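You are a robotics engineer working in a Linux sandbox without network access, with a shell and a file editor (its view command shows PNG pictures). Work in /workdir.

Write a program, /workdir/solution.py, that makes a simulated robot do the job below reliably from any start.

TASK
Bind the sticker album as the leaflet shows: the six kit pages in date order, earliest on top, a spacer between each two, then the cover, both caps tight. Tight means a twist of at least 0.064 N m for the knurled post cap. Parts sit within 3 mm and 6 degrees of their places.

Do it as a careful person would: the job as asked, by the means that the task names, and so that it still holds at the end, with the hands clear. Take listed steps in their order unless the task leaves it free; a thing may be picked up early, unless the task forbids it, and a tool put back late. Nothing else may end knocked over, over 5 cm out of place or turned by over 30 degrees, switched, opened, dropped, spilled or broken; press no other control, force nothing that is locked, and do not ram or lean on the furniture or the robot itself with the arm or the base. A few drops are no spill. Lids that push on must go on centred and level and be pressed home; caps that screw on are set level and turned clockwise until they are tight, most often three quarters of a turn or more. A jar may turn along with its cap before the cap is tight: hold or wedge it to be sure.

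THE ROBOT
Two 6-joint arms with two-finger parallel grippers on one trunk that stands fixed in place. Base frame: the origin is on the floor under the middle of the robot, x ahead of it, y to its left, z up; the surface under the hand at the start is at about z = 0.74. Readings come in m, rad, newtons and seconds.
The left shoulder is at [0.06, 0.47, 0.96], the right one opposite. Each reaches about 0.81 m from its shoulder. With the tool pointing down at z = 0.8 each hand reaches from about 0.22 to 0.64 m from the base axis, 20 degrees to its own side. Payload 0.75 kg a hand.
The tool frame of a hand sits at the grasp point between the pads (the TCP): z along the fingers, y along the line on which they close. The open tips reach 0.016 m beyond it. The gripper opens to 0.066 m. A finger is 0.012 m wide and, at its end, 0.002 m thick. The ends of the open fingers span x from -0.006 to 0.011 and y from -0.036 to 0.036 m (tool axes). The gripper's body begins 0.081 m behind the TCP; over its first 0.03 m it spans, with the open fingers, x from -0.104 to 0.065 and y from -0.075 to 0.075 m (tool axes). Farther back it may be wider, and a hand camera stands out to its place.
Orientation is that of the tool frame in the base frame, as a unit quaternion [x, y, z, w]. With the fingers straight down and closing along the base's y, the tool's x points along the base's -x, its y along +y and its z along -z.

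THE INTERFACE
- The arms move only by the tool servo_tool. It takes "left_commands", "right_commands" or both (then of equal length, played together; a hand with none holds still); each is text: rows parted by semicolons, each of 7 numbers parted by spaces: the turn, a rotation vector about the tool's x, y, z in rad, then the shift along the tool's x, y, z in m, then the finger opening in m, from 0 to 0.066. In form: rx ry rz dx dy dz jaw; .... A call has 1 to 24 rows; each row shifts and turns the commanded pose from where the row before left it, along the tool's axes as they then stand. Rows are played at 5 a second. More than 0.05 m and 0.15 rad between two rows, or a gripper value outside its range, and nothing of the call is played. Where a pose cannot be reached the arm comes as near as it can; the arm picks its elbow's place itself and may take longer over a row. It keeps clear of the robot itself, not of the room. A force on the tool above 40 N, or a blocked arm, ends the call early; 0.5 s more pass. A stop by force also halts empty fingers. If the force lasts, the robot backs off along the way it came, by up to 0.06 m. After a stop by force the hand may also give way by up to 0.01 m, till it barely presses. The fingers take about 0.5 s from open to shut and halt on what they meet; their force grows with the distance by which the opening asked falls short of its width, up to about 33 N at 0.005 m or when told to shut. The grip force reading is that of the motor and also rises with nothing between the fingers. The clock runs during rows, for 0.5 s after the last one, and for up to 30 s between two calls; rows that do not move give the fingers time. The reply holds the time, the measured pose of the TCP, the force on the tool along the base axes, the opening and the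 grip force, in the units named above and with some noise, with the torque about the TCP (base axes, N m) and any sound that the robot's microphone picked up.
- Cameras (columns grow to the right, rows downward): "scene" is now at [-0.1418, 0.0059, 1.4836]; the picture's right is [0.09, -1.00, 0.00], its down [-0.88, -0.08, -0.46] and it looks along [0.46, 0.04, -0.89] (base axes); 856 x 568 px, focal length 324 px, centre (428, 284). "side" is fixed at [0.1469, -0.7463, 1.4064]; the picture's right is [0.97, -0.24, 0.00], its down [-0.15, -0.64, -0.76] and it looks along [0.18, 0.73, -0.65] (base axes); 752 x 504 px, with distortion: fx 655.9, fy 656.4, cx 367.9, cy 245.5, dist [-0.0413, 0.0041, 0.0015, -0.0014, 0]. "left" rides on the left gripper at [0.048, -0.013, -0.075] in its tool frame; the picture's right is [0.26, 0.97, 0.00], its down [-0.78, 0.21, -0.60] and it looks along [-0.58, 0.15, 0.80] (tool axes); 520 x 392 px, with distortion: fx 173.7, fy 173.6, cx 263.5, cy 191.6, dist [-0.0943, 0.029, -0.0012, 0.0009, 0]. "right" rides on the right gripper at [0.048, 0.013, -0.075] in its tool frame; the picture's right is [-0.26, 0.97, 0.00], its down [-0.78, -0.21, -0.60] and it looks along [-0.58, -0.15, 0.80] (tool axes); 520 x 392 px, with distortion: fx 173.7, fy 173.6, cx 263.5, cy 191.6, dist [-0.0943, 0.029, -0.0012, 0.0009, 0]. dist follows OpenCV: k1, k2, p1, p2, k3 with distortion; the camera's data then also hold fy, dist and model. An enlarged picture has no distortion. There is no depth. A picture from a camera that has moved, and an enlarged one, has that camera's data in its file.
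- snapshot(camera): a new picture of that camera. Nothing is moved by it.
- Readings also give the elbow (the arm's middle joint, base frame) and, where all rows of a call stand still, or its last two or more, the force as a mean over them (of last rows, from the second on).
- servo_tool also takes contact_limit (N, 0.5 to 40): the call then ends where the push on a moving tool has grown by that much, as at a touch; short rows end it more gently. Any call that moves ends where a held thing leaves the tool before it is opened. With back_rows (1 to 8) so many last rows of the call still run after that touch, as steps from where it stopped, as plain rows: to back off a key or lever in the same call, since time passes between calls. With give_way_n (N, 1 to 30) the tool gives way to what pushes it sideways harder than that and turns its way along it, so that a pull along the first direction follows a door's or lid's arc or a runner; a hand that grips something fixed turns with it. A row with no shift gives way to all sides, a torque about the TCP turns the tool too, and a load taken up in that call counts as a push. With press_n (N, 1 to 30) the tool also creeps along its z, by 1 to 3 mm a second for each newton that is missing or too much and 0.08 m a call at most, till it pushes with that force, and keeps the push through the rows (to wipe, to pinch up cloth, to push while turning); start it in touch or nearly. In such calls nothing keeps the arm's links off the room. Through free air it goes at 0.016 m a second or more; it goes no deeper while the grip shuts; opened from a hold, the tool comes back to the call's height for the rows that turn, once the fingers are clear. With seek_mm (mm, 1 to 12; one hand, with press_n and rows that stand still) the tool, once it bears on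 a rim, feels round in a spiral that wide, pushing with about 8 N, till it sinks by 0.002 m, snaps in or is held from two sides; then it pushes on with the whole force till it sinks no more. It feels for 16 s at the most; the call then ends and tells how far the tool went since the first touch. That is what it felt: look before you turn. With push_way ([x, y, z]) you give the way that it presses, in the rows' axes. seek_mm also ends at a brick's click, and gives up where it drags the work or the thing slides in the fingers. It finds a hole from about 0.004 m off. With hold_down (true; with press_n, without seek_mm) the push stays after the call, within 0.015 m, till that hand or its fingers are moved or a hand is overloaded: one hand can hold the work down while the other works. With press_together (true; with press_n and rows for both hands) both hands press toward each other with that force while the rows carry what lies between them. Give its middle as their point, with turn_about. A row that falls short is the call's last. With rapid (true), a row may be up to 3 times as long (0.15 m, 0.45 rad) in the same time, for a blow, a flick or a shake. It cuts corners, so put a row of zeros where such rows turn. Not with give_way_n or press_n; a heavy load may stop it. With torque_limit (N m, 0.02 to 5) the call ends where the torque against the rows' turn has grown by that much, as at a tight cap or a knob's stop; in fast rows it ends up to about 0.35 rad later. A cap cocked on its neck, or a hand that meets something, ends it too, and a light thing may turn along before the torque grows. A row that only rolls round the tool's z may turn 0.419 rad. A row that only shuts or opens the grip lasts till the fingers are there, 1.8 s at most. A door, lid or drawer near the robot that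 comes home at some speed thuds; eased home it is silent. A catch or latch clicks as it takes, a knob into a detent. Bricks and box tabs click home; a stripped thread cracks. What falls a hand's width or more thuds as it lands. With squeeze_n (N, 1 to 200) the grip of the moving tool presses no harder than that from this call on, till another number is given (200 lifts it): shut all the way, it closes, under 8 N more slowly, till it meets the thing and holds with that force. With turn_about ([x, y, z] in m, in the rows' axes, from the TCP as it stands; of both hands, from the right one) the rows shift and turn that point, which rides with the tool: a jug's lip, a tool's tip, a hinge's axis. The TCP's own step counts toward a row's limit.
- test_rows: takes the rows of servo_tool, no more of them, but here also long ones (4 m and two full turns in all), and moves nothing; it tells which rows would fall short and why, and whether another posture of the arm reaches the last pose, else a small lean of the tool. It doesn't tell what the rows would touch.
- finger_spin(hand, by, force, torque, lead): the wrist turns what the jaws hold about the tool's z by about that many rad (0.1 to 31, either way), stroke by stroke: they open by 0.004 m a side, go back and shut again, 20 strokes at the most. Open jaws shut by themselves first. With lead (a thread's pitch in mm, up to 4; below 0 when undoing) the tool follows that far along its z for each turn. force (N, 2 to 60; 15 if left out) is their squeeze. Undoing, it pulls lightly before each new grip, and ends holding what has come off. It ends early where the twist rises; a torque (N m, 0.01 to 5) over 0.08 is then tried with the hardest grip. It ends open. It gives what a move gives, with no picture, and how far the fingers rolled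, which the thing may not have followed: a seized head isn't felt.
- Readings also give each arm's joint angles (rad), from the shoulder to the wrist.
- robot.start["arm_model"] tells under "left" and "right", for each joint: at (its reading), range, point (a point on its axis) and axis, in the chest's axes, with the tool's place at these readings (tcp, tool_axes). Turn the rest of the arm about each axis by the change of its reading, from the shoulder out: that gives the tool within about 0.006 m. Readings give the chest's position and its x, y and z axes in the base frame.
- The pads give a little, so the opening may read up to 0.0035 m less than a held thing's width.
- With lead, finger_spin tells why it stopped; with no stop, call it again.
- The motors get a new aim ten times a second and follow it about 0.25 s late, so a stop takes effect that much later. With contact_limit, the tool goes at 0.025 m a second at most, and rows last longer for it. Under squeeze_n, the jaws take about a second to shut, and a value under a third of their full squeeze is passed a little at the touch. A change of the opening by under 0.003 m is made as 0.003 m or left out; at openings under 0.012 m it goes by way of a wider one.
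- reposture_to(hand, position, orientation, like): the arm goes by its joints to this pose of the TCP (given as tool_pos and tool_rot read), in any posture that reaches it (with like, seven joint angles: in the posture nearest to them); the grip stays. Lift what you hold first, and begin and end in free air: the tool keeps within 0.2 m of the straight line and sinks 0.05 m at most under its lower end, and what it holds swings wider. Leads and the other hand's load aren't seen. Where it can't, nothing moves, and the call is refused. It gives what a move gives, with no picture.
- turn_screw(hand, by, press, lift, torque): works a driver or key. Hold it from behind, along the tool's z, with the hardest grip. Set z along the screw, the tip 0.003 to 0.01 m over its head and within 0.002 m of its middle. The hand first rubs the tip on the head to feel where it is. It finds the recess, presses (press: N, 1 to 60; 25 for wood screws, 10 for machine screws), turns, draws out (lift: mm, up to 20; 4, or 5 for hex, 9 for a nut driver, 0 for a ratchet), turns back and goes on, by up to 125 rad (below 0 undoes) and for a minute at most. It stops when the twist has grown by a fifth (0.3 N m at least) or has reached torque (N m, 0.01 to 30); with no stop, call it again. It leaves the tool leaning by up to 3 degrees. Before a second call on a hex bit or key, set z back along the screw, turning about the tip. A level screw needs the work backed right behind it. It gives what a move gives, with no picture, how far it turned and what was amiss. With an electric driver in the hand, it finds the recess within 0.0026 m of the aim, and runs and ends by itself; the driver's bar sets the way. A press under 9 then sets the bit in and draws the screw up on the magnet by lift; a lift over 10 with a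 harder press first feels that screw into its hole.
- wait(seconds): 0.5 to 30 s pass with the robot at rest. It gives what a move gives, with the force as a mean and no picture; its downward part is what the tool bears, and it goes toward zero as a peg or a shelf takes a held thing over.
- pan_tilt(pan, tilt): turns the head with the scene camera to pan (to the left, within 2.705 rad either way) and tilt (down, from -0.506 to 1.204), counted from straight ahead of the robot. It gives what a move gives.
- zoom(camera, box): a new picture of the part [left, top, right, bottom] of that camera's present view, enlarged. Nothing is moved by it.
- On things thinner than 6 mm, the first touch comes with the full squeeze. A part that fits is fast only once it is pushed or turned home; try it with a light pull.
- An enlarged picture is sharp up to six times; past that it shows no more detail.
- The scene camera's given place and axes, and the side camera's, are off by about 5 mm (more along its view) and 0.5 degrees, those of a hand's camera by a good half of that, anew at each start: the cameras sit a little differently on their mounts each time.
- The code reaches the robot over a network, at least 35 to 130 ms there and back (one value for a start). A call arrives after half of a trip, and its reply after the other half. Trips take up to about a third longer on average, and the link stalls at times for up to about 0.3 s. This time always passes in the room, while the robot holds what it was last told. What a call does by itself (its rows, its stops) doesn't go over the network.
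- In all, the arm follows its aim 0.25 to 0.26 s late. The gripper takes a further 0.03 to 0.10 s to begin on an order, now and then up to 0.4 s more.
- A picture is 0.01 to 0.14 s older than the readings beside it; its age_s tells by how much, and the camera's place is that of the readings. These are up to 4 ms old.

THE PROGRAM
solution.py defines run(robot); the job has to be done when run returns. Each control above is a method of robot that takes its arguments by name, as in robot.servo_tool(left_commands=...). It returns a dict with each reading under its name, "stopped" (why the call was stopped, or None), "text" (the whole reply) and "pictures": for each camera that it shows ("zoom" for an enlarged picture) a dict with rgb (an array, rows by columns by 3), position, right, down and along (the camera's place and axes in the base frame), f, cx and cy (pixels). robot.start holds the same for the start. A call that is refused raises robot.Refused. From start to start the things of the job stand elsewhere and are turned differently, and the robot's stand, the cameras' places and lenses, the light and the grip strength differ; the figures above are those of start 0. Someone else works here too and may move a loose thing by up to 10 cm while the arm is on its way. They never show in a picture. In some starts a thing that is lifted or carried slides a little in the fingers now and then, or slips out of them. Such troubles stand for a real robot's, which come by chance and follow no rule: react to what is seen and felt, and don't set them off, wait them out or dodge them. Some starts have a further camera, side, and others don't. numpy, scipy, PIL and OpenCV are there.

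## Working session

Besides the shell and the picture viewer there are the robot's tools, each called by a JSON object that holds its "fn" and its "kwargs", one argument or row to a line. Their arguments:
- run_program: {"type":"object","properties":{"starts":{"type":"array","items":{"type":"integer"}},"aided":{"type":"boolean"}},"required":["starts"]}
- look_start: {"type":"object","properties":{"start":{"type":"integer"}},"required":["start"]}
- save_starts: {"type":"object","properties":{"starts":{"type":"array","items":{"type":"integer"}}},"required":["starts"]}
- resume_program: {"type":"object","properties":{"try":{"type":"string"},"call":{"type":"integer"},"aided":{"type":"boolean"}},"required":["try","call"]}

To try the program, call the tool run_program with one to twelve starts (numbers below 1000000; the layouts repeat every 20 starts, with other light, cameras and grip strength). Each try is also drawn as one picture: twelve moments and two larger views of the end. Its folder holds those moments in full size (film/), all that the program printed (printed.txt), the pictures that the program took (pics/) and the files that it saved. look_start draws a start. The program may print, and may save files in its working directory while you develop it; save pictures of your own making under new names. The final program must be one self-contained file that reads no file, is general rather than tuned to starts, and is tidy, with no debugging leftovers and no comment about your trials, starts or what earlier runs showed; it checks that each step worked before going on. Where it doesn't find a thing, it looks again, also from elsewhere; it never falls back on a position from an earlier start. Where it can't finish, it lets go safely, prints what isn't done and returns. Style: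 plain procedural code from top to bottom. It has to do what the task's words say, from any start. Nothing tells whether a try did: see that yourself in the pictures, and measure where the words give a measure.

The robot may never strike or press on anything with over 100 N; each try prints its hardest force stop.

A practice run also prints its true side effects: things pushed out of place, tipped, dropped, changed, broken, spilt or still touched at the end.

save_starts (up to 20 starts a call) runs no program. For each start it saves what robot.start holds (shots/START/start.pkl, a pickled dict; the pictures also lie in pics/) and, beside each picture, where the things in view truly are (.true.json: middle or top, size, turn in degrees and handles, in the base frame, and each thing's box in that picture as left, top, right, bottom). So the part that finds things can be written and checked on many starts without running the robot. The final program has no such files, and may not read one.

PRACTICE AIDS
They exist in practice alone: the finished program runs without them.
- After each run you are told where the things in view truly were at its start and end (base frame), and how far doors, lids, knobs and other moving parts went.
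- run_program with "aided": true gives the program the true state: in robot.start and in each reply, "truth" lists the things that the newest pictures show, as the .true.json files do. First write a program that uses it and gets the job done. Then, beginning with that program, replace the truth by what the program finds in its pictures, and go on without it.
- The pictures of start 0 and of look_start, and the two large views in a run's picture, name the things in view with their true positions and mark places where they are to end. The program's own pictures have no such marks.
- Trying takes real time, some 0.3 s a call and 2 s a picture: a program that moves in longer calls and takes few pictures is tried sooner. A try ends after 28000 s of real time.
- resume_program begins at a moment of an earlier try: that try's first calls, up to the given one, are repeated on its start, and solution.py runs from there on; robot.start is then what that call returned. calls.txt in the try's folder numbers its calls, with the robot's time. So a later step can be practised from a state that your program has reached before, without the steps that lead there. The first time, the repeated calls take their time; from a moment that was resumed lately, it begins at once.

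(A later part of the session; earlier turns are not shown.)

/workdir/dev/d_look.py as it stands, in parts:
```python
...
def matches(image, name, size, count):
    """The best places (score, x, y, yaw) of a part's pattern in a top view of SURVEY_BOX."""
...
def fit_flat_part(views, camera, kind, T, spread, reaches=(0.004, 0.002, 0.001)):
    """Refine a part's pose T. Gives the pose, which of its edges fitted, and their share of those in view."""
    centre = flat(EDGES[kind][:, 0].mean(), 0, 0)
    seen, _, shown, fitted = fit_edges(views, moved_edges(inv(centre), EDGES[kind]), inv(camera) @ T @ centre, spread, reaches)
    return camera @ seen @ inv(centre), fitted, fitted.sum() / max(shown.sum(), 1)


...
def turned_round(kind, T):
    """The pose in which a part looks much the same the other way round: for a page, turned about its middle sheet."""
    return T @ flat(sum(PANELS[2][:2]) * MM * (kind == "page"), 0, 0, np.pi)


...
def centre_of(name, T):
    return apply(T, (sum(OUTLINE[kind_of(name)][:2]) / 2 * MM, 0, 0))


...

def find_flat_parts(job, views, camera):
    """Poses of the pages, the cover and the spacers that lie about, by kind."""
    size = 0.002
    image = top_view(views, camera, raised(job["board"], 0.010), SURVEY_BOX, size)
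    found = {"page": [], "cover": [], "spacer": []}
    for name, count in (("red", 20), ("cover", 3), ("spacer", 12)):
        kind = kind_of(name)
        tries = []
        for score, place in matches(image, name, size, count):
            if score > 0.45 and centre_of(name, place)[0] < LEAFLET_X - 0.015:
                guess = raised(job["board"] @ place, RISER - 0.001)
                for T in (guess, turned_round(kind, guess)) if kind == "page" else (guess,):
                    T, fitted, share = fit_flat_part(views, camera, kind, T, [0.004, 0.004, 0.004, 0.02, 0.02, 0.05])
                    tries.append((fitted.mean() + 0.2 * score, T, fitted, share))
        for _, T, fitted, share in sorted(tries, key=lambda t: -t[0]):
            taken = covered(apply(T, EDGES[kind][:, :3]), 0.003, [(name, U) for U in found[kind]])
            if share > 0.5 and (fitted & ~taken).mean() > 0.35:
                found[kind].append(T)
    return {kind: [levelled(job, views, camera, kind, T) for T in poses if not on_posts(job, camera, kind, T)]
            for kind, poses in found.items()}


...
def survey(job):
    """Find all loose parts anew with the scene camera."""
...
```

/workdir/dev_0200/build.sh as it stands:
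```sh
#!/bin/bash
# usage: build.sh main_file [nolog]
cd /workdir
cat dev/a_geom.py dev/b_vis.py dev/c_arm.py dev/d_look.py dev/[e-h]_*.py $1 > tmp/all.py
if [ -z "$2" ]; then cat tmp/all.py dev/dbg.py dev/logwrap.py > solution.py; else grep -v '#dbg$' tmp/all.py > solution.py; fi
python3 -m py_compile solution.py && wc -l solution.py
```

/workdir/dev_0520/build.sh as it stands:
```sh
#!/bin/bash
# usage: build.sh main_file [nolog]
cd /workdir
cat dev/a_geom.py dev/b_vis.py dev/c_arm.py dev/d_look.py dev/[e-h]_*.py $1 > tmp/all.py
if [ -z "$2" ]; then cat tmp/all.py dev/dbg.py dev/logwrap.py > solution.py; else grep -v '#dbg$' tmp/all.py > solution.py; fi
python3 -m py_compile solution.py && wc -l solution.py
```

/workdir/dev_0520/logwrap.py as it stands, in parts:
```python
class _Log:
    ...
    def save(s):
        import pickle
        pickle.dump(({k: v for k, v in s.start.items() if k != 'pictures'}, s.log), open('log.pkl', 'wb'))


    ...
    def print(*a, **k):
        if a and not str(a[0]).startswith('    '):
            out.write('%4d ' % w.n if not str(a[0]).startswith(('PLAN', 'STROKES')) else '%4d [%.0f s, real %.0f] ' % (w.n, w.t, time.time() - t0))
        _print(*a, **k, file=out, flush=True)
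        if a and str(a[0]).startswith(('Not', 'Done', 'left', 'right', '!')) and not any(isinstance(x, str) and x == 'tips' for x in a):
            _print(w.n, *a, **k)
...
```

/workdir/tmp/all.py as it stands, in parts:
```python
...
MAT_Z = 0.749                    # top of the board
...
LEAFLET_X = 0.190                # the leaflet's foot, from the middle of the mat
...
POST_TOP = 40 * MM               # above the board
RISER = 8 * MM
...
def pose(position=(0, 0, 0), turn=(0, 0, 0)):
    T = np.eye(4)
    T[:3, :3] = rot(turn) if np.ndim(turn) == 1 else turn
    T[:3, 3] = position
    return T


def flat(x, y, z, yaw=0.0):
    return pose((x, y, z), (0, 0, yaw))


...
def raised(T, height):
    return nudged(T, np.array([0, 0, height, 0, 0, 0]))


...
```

View /workdir/runs/039_start2002/film.png

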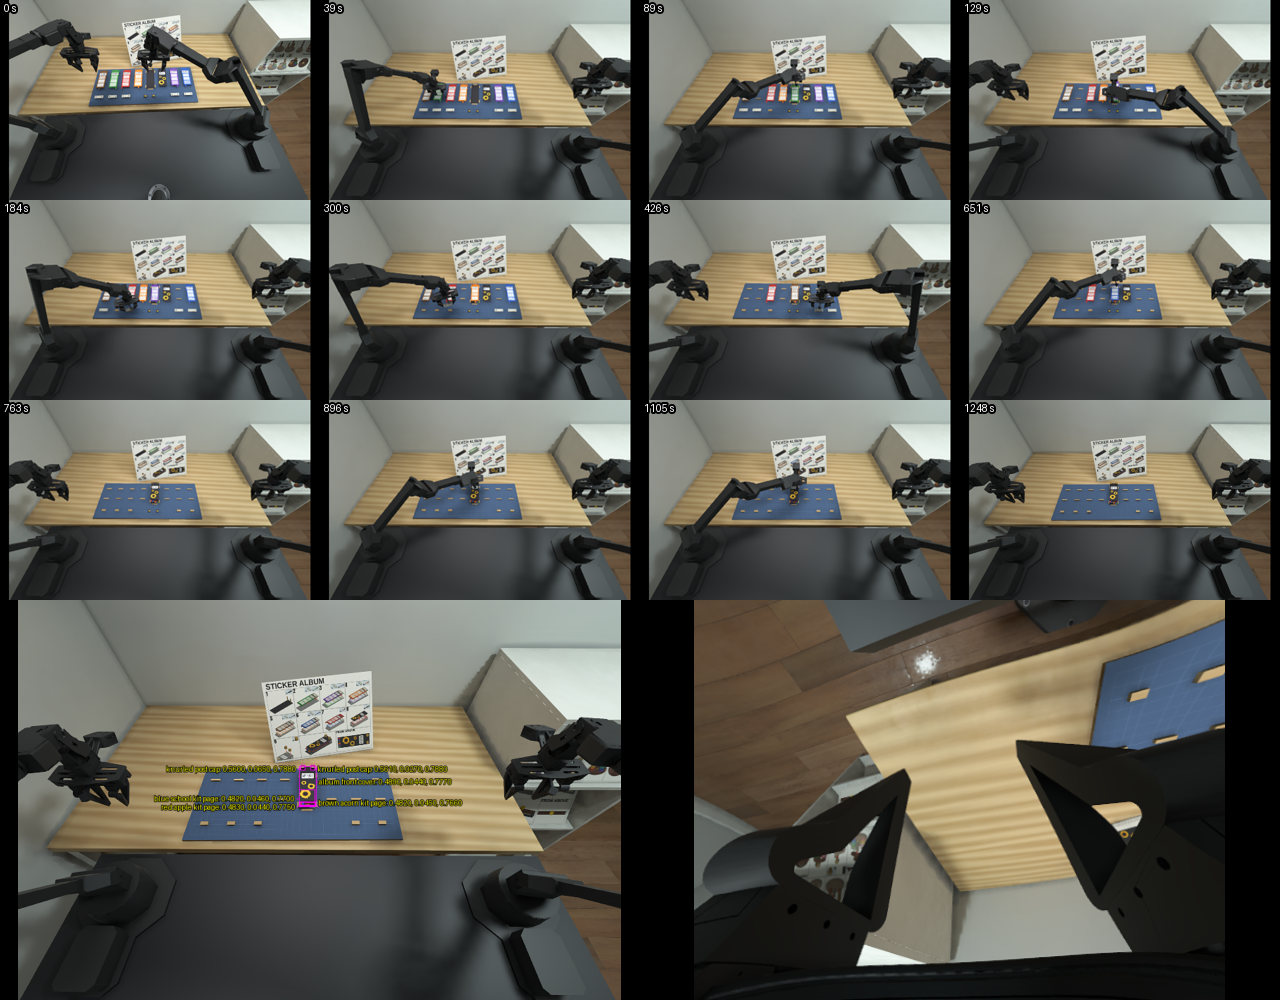

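```bash
cd /workdir && python3 -c "
from PIL import Image
im=Image.open('runs/039_start2002/film.png'); print(im.size)
a=im.crop((280,750,340,820)).resize((720,840),Image.NEAREST)
im2=Image.open('runs/041_start2002/film.png')
b=im2.crop((280,750,340,820)).resize((720,840),Image.NEAREST)
o=Image.new('RGB',(1440,840)); o.paste(a,(0,0)); o.paste(b,(720,0)); o.save('tmp/a.png')
"
```

```text
(1280, 1000)
```

View /workdir/tmp/a.png

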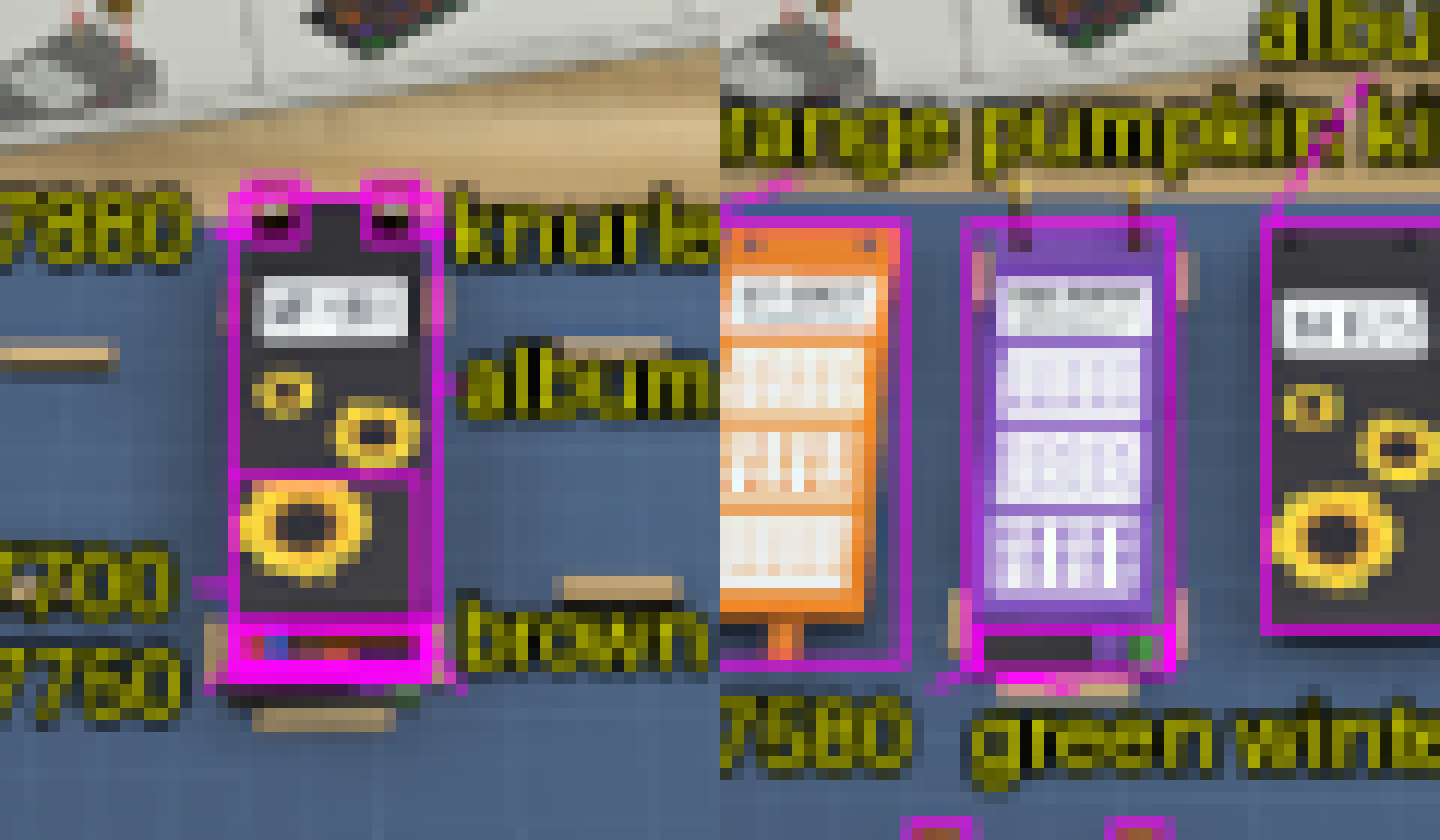

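```bash
cd /workdir && for d in runs/0[1-4]*_start*; do n=$(grep -c "On the posts\|BOUND\|SEATED" $d/debug.txt 2>/dev/null); s=$(cat $d/printed.txt $d/debug.txt 2>/dev/null | grep -i "stopped:" | cut -c1-150 | sort -u | head -4 | tr '\n' '|'); echo "$d seated=$n calls=$(wc -l < $d/calls.txt) $s"; done 2>/dev/null | cut -c1-420
```

```text
runs/010_start0 seated= calls=19 
runs/010_start1 seated= calls=19 
runs/011_start0 seated=0 calls=36 
runs/011_start1 seated=0 calls=193  100 right arm stopped: stopped in row 1 (right hand): the force on the tool passed its limit at 42 N (the readings are from after the stop); the comm| 101 right arm stopped: stopped in row 7 (right hand): the force on the tool passed its limit at 40 N (the readings are from after the stop); the comm|100 right arm stopped: stopped in row 1 (right hand): the force on the tool passed 
runs/012_start10 seated=0 calls=125 
runs/012_start6 seated=0 calls=289 
runs/013_start10 seated=0 calls=78 
runs/013_start6 seated=0 calls=78 
runs/014_start0 seated=11 calls=422 
runs/014_start10 seated=1 calls=66 
runs/014_start3 seated=12 calls=416 
runs/014_start6 seated=12 calls=482 
runs/015_start6 seated=0 calls=560 
runs/016_start6 seated=0 calls=542   42 RES spin the grip shut on nothing ['time: 673.1', 'fingers rolled: 2.304', 'strokes: 3', 'stopped: the grip shut on nothing'] [-0.03, 0.0, -0.01]|  47 RES spin the arm has no room for the strokes ['time: 716.6', 'fingers rolled: 3.456', 'strokes: 6', 'stopped: the arm has no room for the strokes|
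runs/017_start0 seated=0 calls=456  220 right arm stopped: stopped in row 15 (right hand): the held thing left the tool; the commanded pose is now the measured one|220 right arm stopped: stopped in row 15 (right hand): the held thing left the tool; the commanded pose is now the measured one|
runs/017_start18 seated=0 calls=102 
runs/017_start6 seated=0 calls=590  167 right arm stopped: stopped in row 17 (right hand): the held thing left the tool; the commanded pose is now the measured one|167 right arm stopped: stopped in row 17 (right hand): the held thing left the tool; the commanded pose is now the measured one|
runs/017_start8 seated=0 calls=76 
runs/018_start0 seated=0 calls=152 
runs/018_start18 seated=0 calls=103 
runs/018_start6 seated=0 calls=19 
runs/018_start8 seated=0 calls=153 
runs/019_start0 seated=0 calls=148  142 right arm stopped: stopped in row 4 (right hand): the torque grew by the amount asked; the commanded pose is now the measured one|142 right arm stopped: stopped in row 4 (right hand): the torque grew by the amount asked; the commanded pose is now the measured one|
runs/019_start14 seated=0 calls=59 
runs/019_start6 seated=0 calls=210 
runs/019_start8 seated=0 calls=19 
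runs/020_start0 seated=0 calls=134 
runs/020_start14 seated=0 calls=169 
runs/020_start18 seated=0 calls=202 
runs/020_start6 seated=0 calls=71   54 spin 6 15 0.02 the arm has no room for the strokes | ['fingers rolled: 2.164', 'strokes: 6', 'stopped: the arm has no room for the strokes']|  56 spin 3 15 0.04 the grip shut on nothing | ['fingers rolled: 0.0', 'strokes: 0', 'stopped: the grip shut on nothing']|  58 spin 3 15 0.064 the jaws are shut, and hold nothing | ['fingers rolled: 0.0', 'strokes: 0', 'stopped: the jaws ar
runs/021_start0 seated=13 calls=910 
runs/021_start6 seated=8 calls=273 
runs/022_start18 seated=11 calls=1048  353 left arm stopped: stopped in row 4 (left hand): the arm was blocked (hand on something outside); the commanded pose is now the measured one|353 left arm stopped: stopped in row 4 (left hand): the arm was blocked (hand on something outside); the commanded pose is now the measured one|
runs/022_start6 seated=12 calls=657 
runs/023_start18 seated=0 calls=5 
runs/024_start18 seated=0 calls=105 
runs/025_start14 seated=3 calls=305  199 right arm stopped: stopped (right hand): the held thing left the tool; the commanded pose is now the measured one|199 right arm stopped: stopped (right hand): the held thing left the tool; the commanded pose is now the measured one|
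runs/025_start18 seated=9 calls=1605 
runs/026_start14 seated=6 calls=369 
runs/026_start18 seated=6 calls=410 
runs/027_start18 seated=0 calls=320 
runs/028_start30 seated=0 calls=43 
runs/028_start35 seated=0 calls=51 
runs/029_start18 seated=0 calls=38 
runs/029_start6 seated=0 calls=38 
runs/030_start30 seated=12 calls=846 
runs/030_start35 seated=12 calls=1094 
runs/031_start101 seated=0 calls=41 
runs/031_start1013 seated=0 calls=41 
runs/031_start1116 seated=0 calls=41 
runs/031_start1217 seated=0 calls=41 
runs/031_start202 seated=0 calls=41 
runs/031_start303 seated=0 calls=41 
runs/031_start404 seated=0 calls=41 
runs/031_start505 seated=0 calls=41 
runs/031_start607 seated=0 calls=41 
runs/031_start709 seated=0 calls=41 
runs/031_start811 seated=0 calls=41 
runs/031_start912 seated=0 calls=41 
runs/032_start0 seated=4 calls=156 
runs/032_start3 seated=13 calls=510 
runs/032_start4 seated=4 calls=148 
runs/032_start5 seated=4 calls=175 
runs/033_start3 seated=2 calls=168 
runs/034_start34 seated=13 calls=1068  515 right arm stopped: stopped in row 1 (right hand): the held thing left the tool; the commanded pose is now the measured one|515 right arm stopped: stopped in row 1 (right hand): the held thing left the tool; the commanded pose is now the measured one|
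runs/034_start38 seated=13 calls=1153  390 left arm stopped: stopped in row 5 (left hand): the held thing left the tool; the commanded pose is now the measured one|1153 Stopped: a cap could not be turned|390 left arm stopped: stopped in row 5 (left hand): the held thing left the tool; the commanded pose is now the measured one|
runs/035_start35 seated=0 calls=171 
runs/035_start38 seated=0 calls=149 
runs/036_start35 seated=0 calls=136 
runs/036_start38 seated=0 calls=160 
runs/037_start23 seated=12 calls=891  891 Stopped: a cap could not be turned|
runs/037_start58 seated=10 calls=605  605 Stopped: the blue could not be put on the posts|
runs/038_start58 seated=5 calls=1276 
runs/039_start2002 seated= calls=1024 
runs/039_start2004 seated= calls=287 Stopped: the green is not at its place on the posts and does not lie about either|right arm stopped: stopped in row 3 (right hand): the held thing left the tool; the commanded pose is now the measured one|
runs/040_start2004 seated=2 calls=55   55 Stopped: enough|
runs/040_start3009 seated=2 calls=79   79 Stopped: enough|
runs/041_start2002 seated=6 calls=145  145 Stopped: enough|
runs/041_start2004 seated=6 calls=150  150 Stopped: enough|
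```

```bash
cd /workdir && for x in "025_start14 199" "034_start34 515" "034_start38 390"; do set -- $x; echo "== $1"; awk -v c=$2 '$1>=c-14 && $1<=c+14' runs/$1/debug.txt | grep -v " look " | cut -c1-260; done; cat tmp/t6.py
```

```text
== 025_start14
 186   lined False [-0.4 -0.9 -1.1 -0.2 -0.2  0.1]
 188   lined False [-0.2 -0.2 -0.6  0.1  0.3 -0. ]
 190   grip 0.87 [  0.5  -0.1   2.2   0.4 -13.2  -0.3]
 190   lined True [ -0.1  -0.    1.5   0.5 -12.9  -0.3]
 192   lined False [-0.1 -0.3 -0.7 -0.2  0.2 -0.2]
 194   grip 0.85 [ 0.1 -0.  -0.1  0.1 -0.1  0. ]
 194   lined True [-0.7 -0.5 -1.2 -0.3 -0.  -0.1]
 196   lined False [ 0.6  0.   0.6  0.  -0.1  0.2]
 198   grip 0.84 [ 0.1 -0.1  0.   0.  -0.5  0. ]
 198   lined True [-0.1 -0.4  0.   0.  -0.6  0.3]
 199 right arm stopped: stopped (right hand): the held thing left the tool; the commanded pose is now the measured one
 204 cap score 0.57249075
 204 cap score 0.5576208
 204     cover [ 128.9 -131.9    8. ] [-0.   0.   0.2]; 204     spacer 0 [-99.9 120.    8. ] [ -0.   -0.  179.9]; 204     spacer 1 [ -38.  -199.9    5.5] [ 0.8 -0.  13.6]; 204     spacer 2 [-83.3  26.7   0. ] [ -0.  -0. 179.]; 204     orange [129.1  44.    8. 
 204 [258 s, real 417] PLAN spacer 0 left cost 24.7 x 0 pitch 9 (array([-0.06,  0.04,  0.  ]), 0)
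 210   lying spacer 0 0.89 [-0.  -0.   0.3 -0.  -0.6  0. ]
 210   over [ 0.5 -0.6 14.3 -0.  -0.1 -0.2]
 211   sunk [ 0.   0.2 -0.8  0.2 -0.1 -0.1] extra 0.0 [-0.5 -0.1  2.1]
 212   width 55.4
== 034_start34
 503 SEATED spacer 0.85 [ 0.   0.3 -0.1 -0.  -0.  -0.2]
 503 [575 s, real 1150] PLAN blue right cost 2.3 x -100 pitch 18 direct yaws -0 -0 d 573
 509   lying blue 0.93 [ 0.  -0.1  0.1 -0.1 -0.1  0. ]
 509   over [ 1.   1.3 15.5  0.1 -0.3  0.2]
 511   sunk [-1.6 -0.3 -1.4 -0.1  0.1  0.1] extra 1.5 [-1.4 -0.4  1.8]
 512   width 55.1
 514   grip 0.94 [ -0.6  -1.2 -15.3  -0.1   4.2  -0.6]
 515 right arm stopped: stopped in row 1 (right hand): the held thing left the tool; the commanded pose is now the measured one
 519 SEATED blue 1.00 [ 0.   0.2 -4.1 -0.   0.  -0.2]
 521 cap score 0.57992566
 521 cap score 0.57620823
 521   parts cover [ 129. -132.    8.] [0. 0. 0.]; spacer 0 [-100.  210.    8.] [ 0. -0.  0.]; red [129. 132.   8.] [-0.  0.  0.]; blue [ 127. -310.    8.] [ 0.  0. -1.]; cap 0 [-75. -18.   0.] [0. 0. 0.]; cap 1 [-90. -80.   0.] [0. 0. 0.]
 523 cap score 0.56877327
 523 cap score 0.56877327
 523   parts cover [ 129. -132.    8.] [0. 0. 0.]; spacer 0 [-100.  210.    8.] [ 0. -0.  0.]; red [129. 132.   8.] [-0.  0.  0.]; blue [ 127. -310.    8.] [ 0.  0. -1.]; cap 0 [-90. -80.   0.] [0. 0. 0.]; cap 1 [-75. -18.   0.] [0. 0. 0.]
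 523 [594 s, real 1203] PLAN blue right cost 6.3 x -100 pitch 18 direct yaws -1 -0 d 573
 529   lying blue 0.98 [-0.  -0.1  0.1 -0.1 -0.1  0. ]
 529   over [ 1.4  1.5 14.3 -0.  -0.1 -0.1]
== 034_start38
 378 SEATED spacer 0.88 [ 0.   0.5  0.1 -0.2  0.1 -0.2]
 378 [437 s, real 863] PLAN brown left cost 4.3 x -115 pitch 18 direct yaws 0 0 d 575
 384   lying brown 1.00 [ 0.2  0.1  0.   0.1 -0.1  0.1]
 384   over [-1.1  1.4 16.7 -0.2 -0.4 -0.2]
 386   sunk [ 2.6 -1.   0.8  0.  -0.6  0. ] extra 1.3 [0.1 0.5 1.9]
 387   width 55.2
 389   grip 1.00 [-0.2  0.8  1.   0.1 -0.4  0.4]
 390 left arm stopped: stopped in row 5 (left hand): the held thing left the tool; the commanded pose is now the measured one
 393 SEATED brown 1.00 [ 0.  -0.2 -4.2 -0.2 -0.  -0.3]
 395 cap score 0.5278811
 395 cap score 0.5278811
 395   parts cover [ 129. -132.    8.] [0. 0. 0.]; spacer 0 [-100. -210.    8.] [-0. -0. -0.]; spacer 1 [-100. -300.    8.] [-0. -0. -0.]; red [129. 132.   8.] [-0.  0.  0.]; brown [120. 308.   8.] [-0.  0.  1.]; blue [ 129. -308.    8.] [0. 0. 0.]; cap 0 [-10
 397 cap score 0.5390335
 397 cap score 0.5241636
 397   parts cover [ 129. -132.    8.] [0. 0. 0.]; spacer 0 [-100. -210.    8.] [-0. -0. -0.]; spacer 1 [-100. -300.    8.] [-0. -0. -0.]; red [129. 132.   8.] [-0.  0.  0.]; brown [121. 308.   8.] [-0.  0.  1.]; blue [ 129. -308.    8.] [0. 0. 0.]; cap 0 [-10
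 397 [455 s, real 925] PLAN brown left cost 8.5 x -115 pitch 18 direct yaws 1 0 d 575
 403   lying brown 1.00 [ 0.2  0.1  0.   0.  -0.2  0.1]
 403   over [-0.8 -0.4 14.9  0.2 -0.  -0.1]
 404   sunk [-0.8 -0.3 -0.6 -0.1  0.1  0.1] extra 0.0 [ 0.2 -0.4  2.1]
import sys,time; sys.path.insert(0,'/workdir/dev'); sys.argv=['x','solution.py']; import board_test as B, numpy as np, util, cv2
G=B.G
def survey(run,first,later,bound=()):
    d=f'runs/{run}/pics/'
    job={'robot':B.R([d+x+'.png' for x in first+later]),'wide':{},'bound':{},'risers':[],'arms':[]}
    v=G['find_board'](job); job['parts']=G['find_parts'](job,v,job['scene']); P0=dict(job['parts'])
    for n,T in zip(bound,G['places'](job)): job['bound'][n]=T
    while job['robot'].fs:
        f=job['robot'].fs[0][-12:]; t=time.time(); G['survey'](job); t=time.time()-t
        print(run,f,len(job['parts']),'%.1fs'%t,[(n,((G['inv'](job['back'])@T)[:3,3]*1000).round().tolist(),(G['rotvec'](G['inv'](job['back'])@T)*57.3).round().tolist()) for n,T in job['parts'].items() if not any(G['kind_of'](m)==G['kind_of'](n) and np.linalg.norm(G['centre_of'](n,T)-G['centre_of'](n,U))<0.003 for m,U in P0.items())],flush=True)
    return job
if __name__=='__main__':
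    m=G['matches']
    def mm(image,name,size,count):
        r=m(image,name,size,count)
        if name=='red': print('   ',[(round(float(s),2),*(G['centre_of']('red',T)[:2]*1000).round().astype(int).tolist(),round(G['yaw_of'](T)*57.3)) for s,T in r if abs(G['centre_of']('red',T)[1]+0.05)<0.04])
        return r
    G['matches']=mm
    survey('039_start2004',['016_scene','017_zoom','018_zoom'],['086_zoom','087_zoom','200_zoom','201_zoom','226_zoom','227_zoom'][0:0]+['086_zoom','087_zoom','200_zoom','201_zoom','226_zoom','227_zoom'])
    survey('037_start58',['016_scene','017_zoom','018_zoom'],['631_zoom','632_zoom'][:0]+sys.argv[2:]+[f[-12:-4] for f in sorted(__import__('glob').glob('runs/037_start58/pics/63[01]_zoom.png'))],['green','spacer 1','purple','spacer 3','orange','spacer 5','brown','spacer 7'])
```

```bash
cd /workdir && cat dev/board_test.py && python3 - <<'E'
import sys; sys.path.insert(0,'dev')
from PIL import Image
a=Image.open('runs/039_start2004/pics/200_zoom.png'); b=Image.open('runs/039_start2004/pics/226_zoom.png')
print(a.size)
o=Image.new('RGB',(a.width*2,a.height)); o.paste(a,(0,0)); o.paste(b,(a.width,0)); o.save('tmp/a.png')
E
```

```text
"""board_test.py [src]: find_board + find_parts on the first scene pictures of each distinct start"""
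import sys,glob,os,re,time; sys.path.insert(0,'/workdir/dev'); import replay,util,numpy as np
G=replay.load_code(sys.argv[1] if len(sys.argv)>1 else 'solution.py'); G['print']=lambda *a,**k:None
class R:
    def __init__(s,fs): s.fs=list(fs)
    def pan_tilt(s,**k): pass
    def snapshot(s,camera): return {'pictures':{camera:util.load(s.fs.pop(0))}}
    def zoom(s,**k): return {'pictures':{'zoom':util.load(s.fs.pop(0))}}
def cases():
    out={}
    for d in sorted(glob.glob('runs/*_start*')):
        fs=sorted(glob.glob(d+'/pics/*.png')); fs=[f for f in fs if not os.path.basename(f).startswith('000')]
        for i,f in enumerate(fs[:12]):
            if f.endswith('scene.png') and i+2<len(fs) and 'zoom' in fs[i+1] and 'zoom' in fs[i+2]:
                out[int(d.split('start')[1])]=fs[i:i+3]; break
    return out
if __name__=='__main__':
  for st,fs in sorted(cases().items()):
    job={'robot':R(fs),'wide':{},'bound':{},'risers':[]}; t=time.time()
    try: v=G['find_board'](job)
    except Exception as e: print(st,'FAILED',repr(e)); continue
    _,_,sh,fi=G['fit_edges'](v,G['EDGES']['board'],G['inv'](job['scene'])@job['board'],[1e-6]*6,(0.0015,))
    print(st,fs[0].split('/')[1],'board',(job['board'][:2,3]*1000).round(),'%.1f'%(G['yaw_of'](job['board'])*57.3),'scene',(G['gap'](job['scene'],job['wide']['scene']['read'])/G['UNITS']).round(1),sh.sum(),fi.sum(),'wood %.2f'%fi[G['EDGES']['board'][:,9]==1].mean(),'%.1fs'%(time.time()-t))
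(856, 568)
```

View /workdir/tmp/a.png

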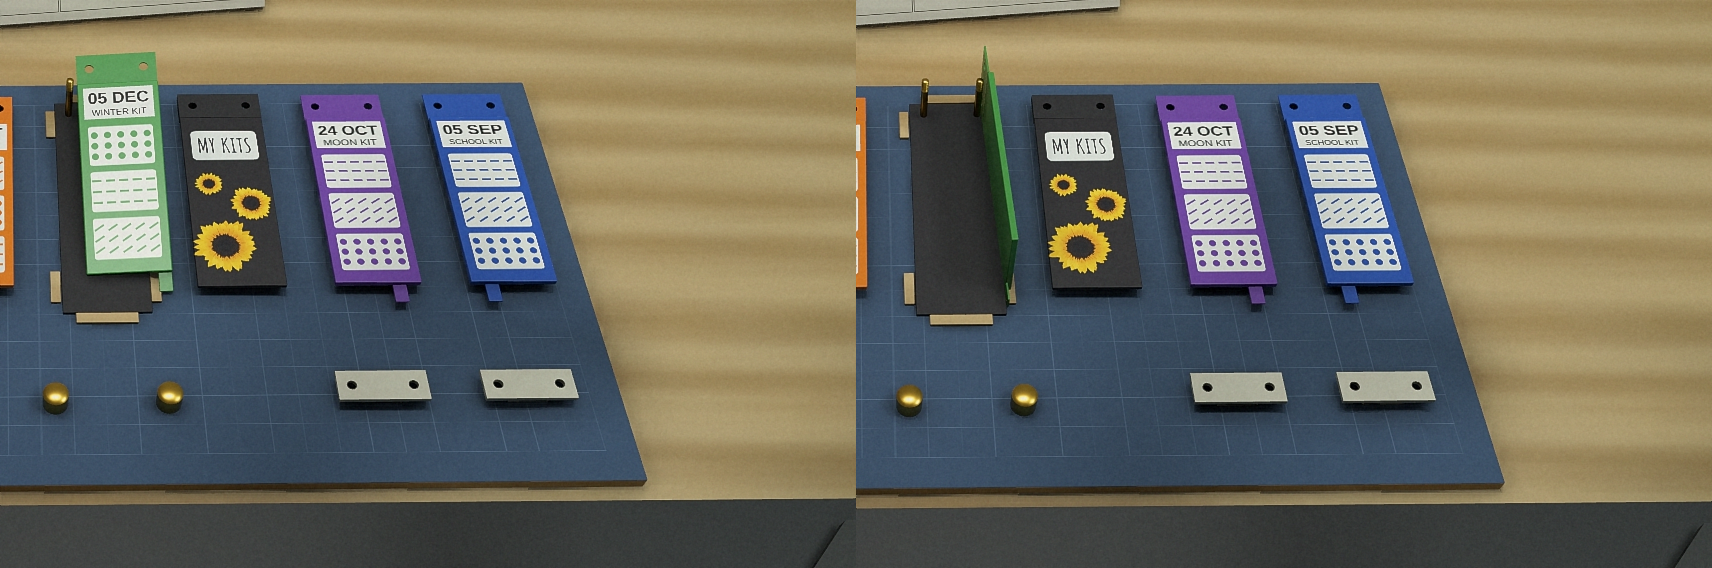

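```bash
cd /workdir && cp -r dev dev_0530 && python3 - <<'E'
p='dev/d_look.py'; s=open(p).read()
old='''        tries = []
        for score, place in matches(image, name, size, count):
            if score > 0.45 and centre_of(name, place)[0] < LEAFLET_X - 0.015:
                guess = raised(job["board"] @ place, RISER - 0.001)
                for T in (guess, turned_round(kind, guess)) if kind == "page" else (guess,):
                    T, fitted, share = fit_flat_part(views, camera, kind, T, [0.004, 0.004, 0.004, 0.02, 0.02, 0.05])
                    tries.append((fitted.mean() + 0.2 * score, T, fitted, share))
'''
new='''        guesses = [(score, raised(job["board"] @ place, RISER - 0.001)) for score, place in matches(image, name, size, count)
                   if score > 0.45 and centre_of(name, place)[0] < LEAFLET_X - 0.015]
        if kind == "page":
            guesses += [(score, turned_round(kind, T)) for score, T in guesses] + [(0.45, T) for T in propped(job)]
        tries = []
        for score, guess in guesses:
            T, fitted, share = fit_flat_part(views, camera, kind, guess, [0.004, 0.004, 0.004, 0.02, 0.02, 0.05])
            tries.append((fitted.mean() + 0.2 * score, T, fitted, share))
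'''
assert old in s
s=s.replace(old,new)
old='''def find_flat_parts(job'''
new='''def propped(job):
    """Poses of a page that has come to lie on the posts' tips, with its tail on the album."""
    album = max([T[2, 3] - MAT_Z + 0.004 for T in job["bound"].values()], default=0.003)
    return [job["back"] @ pose((0, y, POST_TOP), (0, (POST_TOP - album) / (x - 0.16), 0)) @ flat(x, 0, 0)
            for x in np.arange(-0.006, 0.03, 0.007) for y in np.arange(-0.021, 0.022, 0.007)]


def find_flat_parts(job'''
s=s.replace(old,new,1)
open(p,'w').write(s)
E
dev/build.sh dev/main.py && cat > tmp/t7.py <<'E'
import sys; sys.path.insert(0,'tmp'); import t6, numpy as np
G=t6.G
t6.survey('039_start2004',['016_scene','017_zoom','018_zoom'],['086_zoom','087_zoom','200_zoom','201_zoom'])
E
time python3 tmp/t7.py
```

```text
1696 solution.py
039_start2004 086_zoom.png 13 10.9s []
039_start2004 200_zoom.png 14 10.8s [('green', [10.0, -13.0, 40.0], [-3.0, -14.0, 1.0])]
real	0m33.501s
user	0m33.433s
sys	0m0.302s
```

```bash
cd /workdir && cat > tmp/t8.py <<'E'
import sys,glob; sys.path.insert(0,'tmp'); import t6, numpy as np
t6.survey('037_start58',['016_scene','017_zoom','018_zoom'],[f[-12:-4] for f in sorted(glob.glob('runs/037_start58/pics/63[01]_zoom.png'))],['green','spacer 1','purple','spacer 3','orange','spacer 5','brown','spacer 7'])
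E
time python3 tmp/t8.py
```

```text
037_start58 630_zoom.png 5 9.9s []
real	0m21.310s
user	0m21.642s
sys	0m0.242s
```

{"fn": "run_program", "kwargs": {
  "starts": [2024,2009,2003,2011]
}}

```text
start 2024: the program ran to its end; ended at 1210 s after 976 calls; force stops 0; side effects: none; picture: runs/042_start2024/film.png
truly, at the start (base frame, m): green winter kit page middle [0.441, 0.2, 0.759], turned -90.0 degrees; spacer strip middle [0.29, 0.28, 0.758], turned -90.0 degrees; purple moon kit page middle [0.441, -0.24, 0.759], turned -90.0 degrees; spacer strip middle [0.29, 0.19, 0.758], turned -90.0 degrees; orange pumpkin kit page middle [0.441, 0.024, 0.759], turned -90.0 degrees; spacer strip middle [0.29, 0.1, 0.758], turned -90.0 degrees; brown acorn kit page middle [0.441, 0.288, 0.759], turned -90.0 degrees; spacer strip middle [0.29, -0.23, 0.758], turned -90.0 degrees; blue school kit page middle [0.441, -0.328, 0.759], turned -90.0 degrees; spacer strip middle [0.29, -0.32, 0.758], turned -90.0 degrees; red apple kit page middle [0.441, 0.112, 0.759], turned -90.0 degrees; album front cover middle [0.447, -0.152, 0.757], turned -90.0 degrees; knurled post cap middle [0.285, -0.029, 0.756], turned 90.0 degrees; knurled post cap middle [0.285, -0.099, 0.756], turned 90.0 degrees; album back cover middle [0.44, -0.064, 0.769], turned -90.0 degrees; album board middle [0.39, -0.02, 0.748], turned -90.0 degrees
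truly, at the end (base frame, m): green winter kit page middle [0.438, -0.062, 0.754], turned -92.0 degrees; spacer strip middle [0.516, -0.064, 0.767], turned -91.0 degrees; purple moon kit page middle [0.438, -0.062, 0.758], turned -92.0 degrees; spacer strip middle [0.516, -0.064, 0.771], turned -92.0 degrees; orange pumpkin kit page middle [0.438, -0.061, 0.762], turned -92.0 degrees; spacer strip middle [0.516, -0.064, 0.759], turned -92.0 degrees; brown acorn kit page middle [0.438, -0.062, 0.766], turned -92.0 degrees; spacer strip middle [0.516, -0.064, 0.754], turned -92.0 degrees; blue school kit page middle [0.438, -0.061, 0.77], turned -92.0 degrees; spacer strip middle [0.516, -0.064, 0.763], turned -92.0 degrees; red apple kit page middle [0.438, -0.061, 0.775], turned -92.0 degrees; album front cover middle [0.444, -0.061, 0.777], turned -92.0 degrees; knurled post cap middle [0.516, -0.045, 0.788], turned 58.0 degrees; knurled post cap middle [0.516, -0.083, 0.788], turned 29.0 degrees
973 Done: the album is bound.

start 2009: the program ran to its end; ended at 1192 s after 933 calls; force stops 0; side effects: none; picture: runs/042_start2009/film.png
truly, at the start (base frame, m): green winter kit page middle [0.441, 0.15, 0.759], turned -90.0 degrees; spacer strip middle [0.29, 0.23, 0.758], turned -90.0 degrees; purple moon kit page middle [0.441, -0.29, 0.759], turned -90.0 degrees; spacer strip middle [0.29, 0.14, 0.758], turned -90.0 degrees; orange pumpkin kit page middle [0.441, -0.026, 0.759], turned -90.0 degrees; spacer strip middle [0.29, 0.05, 0.758], turned -90.0 degrees; brown acorn kit page middle [0.441, 0.238, 0.759], turned -90.0 degrees; spacer strip middle [0.29, -0.28, 0.758], turned -90.0 degrees; blue school kit page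 middle [0.441, -0.378, 0.759], turned -90.0 degrees; spacer strip middle [0.29, -0.37, 0.758], turned -90.0 degrees; red apple kit page middle [0.441, 0.062, 0.759], turned -90.0 degrees; album front cover middle [0.447, -0.202, 0.757], turned -90.0 degrees; knurled post cap middle [0.285, -0.079, 0.756], turned 90.0 degrees; knurled post cap middle [0.275, -0.134, 0.756], turned 108.0 degrees; album board middle [0.39, -0.07, 0.748], turned -90.0 degrees; album back cover middle [0.44, -0.114, 0.769], turned -90.0 degrees
truly, at the end (base frame, m): green winter kit page middle [0.437, -0.115, 0.754], turned -90.0 degrees; spacer strip middle [0.515, -0.115, 0.767], turned -90.0 degrees; purple moon kit page middle [0.437, -0.115, 0.758], turned -90.0 degrees; spacer strip middle [0.515, -0.115, 0.771], turned -91.0 degrees; orange pumpkin kit page middle [0.437, -0.114, 0.762], turned -90.0 degrees; spacer strip middle [0.515, -0.115, 0.759], turned -90.0 degrees; brown acorn kit page middle [0.437, -0.114, 0.766], turned -90.0 degrees; spacer strip middle [0.515, -0.115, 0.754], turned -90.0 degrees; blue school kit page middle [0.437, -0.114, 0.77], turned -91.0 degrees; spacer strip middle [0.515, -0.115, 0.763], turned -90.0 degrees; red apple kit page middle [0.437, -0.114, 0.775], turned -91.0 degrees; album front cover middle [0.443, -0.114, 0.777], turned -91.0 degrees; knurled post cap middle [0.516, -0.096, 0.788], turned 45.0 degrees; knurled post cap middle [0.516, -0.134, 0.788], turned 62.0 degrees
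931 Done: the album is bound.

start 2003: the program ran to its end; ended at 509 s after 340 calls; force stops 0; side effects: none; picture: runs/042_start2003/film.png
truly, at the start (base frame, m): green winter kit page middle [0.441, 0.3, 0.759], turned -90.0 degrees; spacer strip middle [0.29, 0.38, 0.758], turned -90.0 degrees; purple moon kit page middle [0.441, -0.14, 0.759], turned -90.0 degrees; spacer strip middle [0.29, 0.29, 0.758], turned -90.0 degrees; orange pumpkin kit page middle [0.441, 0.124, 0.759], turned -90.0 degrees; spacer strip middle [0.29, 0.2, 0.758], turned -90.0 degrees; brown acorn kit page middle [0.441, 0.388, 0.759], turned -90.0 degrees; spacer strip middle [0.29, -0.13, 0.758], turned -90.0 degrees; blue school kit page middle [0.441, -0.228, 0.759], turned -90.0 degrees; spacer strip middle [0.29, -0.22, 0.758], turned -90.0 degrees; red apple kit page middle [0.441, 0.212, 0.759], turned -90.0 degrees; album front cover middle [0.447, -0.052, 0.757], turned -90.0 degrees; knurled post cap middle [0.285, 0.071, 0.756], turned 90.0 degrees; knurled post cap middle [0.285, 0.001, 0.756], turned 90.0 degrees; album board middle [0.39, 0.08, 0.748], turned -90.0 degrees; album back cover middle [0.44, 0.036, 0.769], turned -90.0 degrees
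truly, at the end (base frame, m): green winter kit page middle [0.441, 0.036, 0.754], turned -90.0 degrees; spacer strip middle [0.302, -0.03, 0.75], turned -179.0 degrees; purple moon kit page middle [0.441, 0.036, 0.758], turned -90.0 degrees; spacer strip middle [0.264, -0.061, 0.75], turned 177.0 degrees; orange pumpkin kit page middle [0.441, 0.124, 0.759], turned -90.0 degrees; spacer strip middle [0.519, 0.036, 0.755], turned -90.0 degrees; brown acorn kit page middle [0.441, 0.388, 0.759], turned -90.0 degrees; spacer strip middle [0.29, -0.13, 0.758], turned -90.0 degrees; blue school kit page middle [0.441, -0.228, 0.759], turned -90.0 degrees; spacer strip middle [0.29, -0.22, 0.758], turned -90.0 degrees; red apple kit page middle [0.441, 0.212, 0.759], turned -90.0 degrees; album front cover middle [0.447, -0.052, 0.757], turned -90.0 degrees; knurled post cap middle [0.285, 0.071, 0.756], turned 90.0 degrees; knurled post cap middle [0.285, 0.001, 0.756], turned 90.0 degrees
340 Not done: putting on spacer, putting on orange, putting on spacer, putting on brown, putting on spacer, putting on blue, putting on spacer, putting on red, putting on cover, putting on cap, putting on cap, tightening the caps

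start 2011: the program ran to its end; ended at 1192 s after 976 calls; force stops 0; side effects: none; picture: runs/042_start2011/film.png
truly, at the start (base frame, m): green winter kit page middle [0.491, 0.15, 0.759], turned -90.0 degrees; spacer strip middle [0.34, 0.23, 0.758], turned -90.0 degrees; purple moon kit page middle [0.491, -0.29, 0.759], turned -90.0 degrees; spacer strip middle [0.34, 0.14, 0.758], turned -90.0 degrees; orange pumpkin kit page middle [0.491, -0.026, 0.759], turned -90.0 degrees; spacer strip middle [0.34, 0.05, 0.758], turned -90.0 degrees; brown acorn kit page middle [0.491, 0.238, 0.759], turned -90.0 degrees; spacer strip middle [0.34, -0.28, 0.758], turned -90.0 degrees; blue school kit page middle [0.491, -0.378, 0.759], turned -90.0 degrees; spacer strip middle [0.34, -0.37, 0.758], turned -90.0 degrees; red apple kit page middle [0.491, 0.062, 0.759], turned -90.0 degrees; album front cover middle [0.497, -0.202, 0.757], turned -90.0 degrees; knurled post cap middle [0.335, -0.079, 0.756], turned 90.0 degrees; knurled post cap middle [0.339, -0.131, 0.756], turned -72.0 degrees; album board middle [0.44, -0.07, 0.748], turned -90.0 degrees; album back cover middle [0.49, -0.114, 0.769], turned -90.0 degrees
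truly, at the end (base frame, m): green winter kit page middle [0.486, -0.116, 0.754], turned -91.0 degrees; spacer strip middle [0.564, -0.117, 0.767], turned -91.0 degrees; purple moon kit page middle [0.486, -0.116, 0.758], turned -91.0 degrees; spacer strip middle [0.564, -0.117, 0.771], turned -91.0 degrees; orange pumpkin kit page middle [0.486, -0.116, 0.762], turned -91.0 degrees; spacer strip middle [0.564, -0.117, 0.754], turned -91.0 degrees; brown acorn kit page middle [0.486, -0.116, 0.766], turned -91.0 degrees; spacer strip middle [0.564, -0.117, 0.759], turned -91.0 degrees; blue school kit page middle [0.486, -0.116, 0.77], turned -91.0 degrees; spacer strip middle [0.564, -0.117, 0.763], turned -91.0 degrees; red apple kit page middle [0.486, -0.116, 0.775], turned -91.0 degrees; album front cover middle [0.492, -0.116, 0.777], turned -91.0 degrees; knurled post cap middle [0.565, -0.098, 0.788], turned 28.0 degrees; knurled post cap middle [0.564, -0.136, 0.788], turned -72.0 degrees
974 Done: the album is bound.
```

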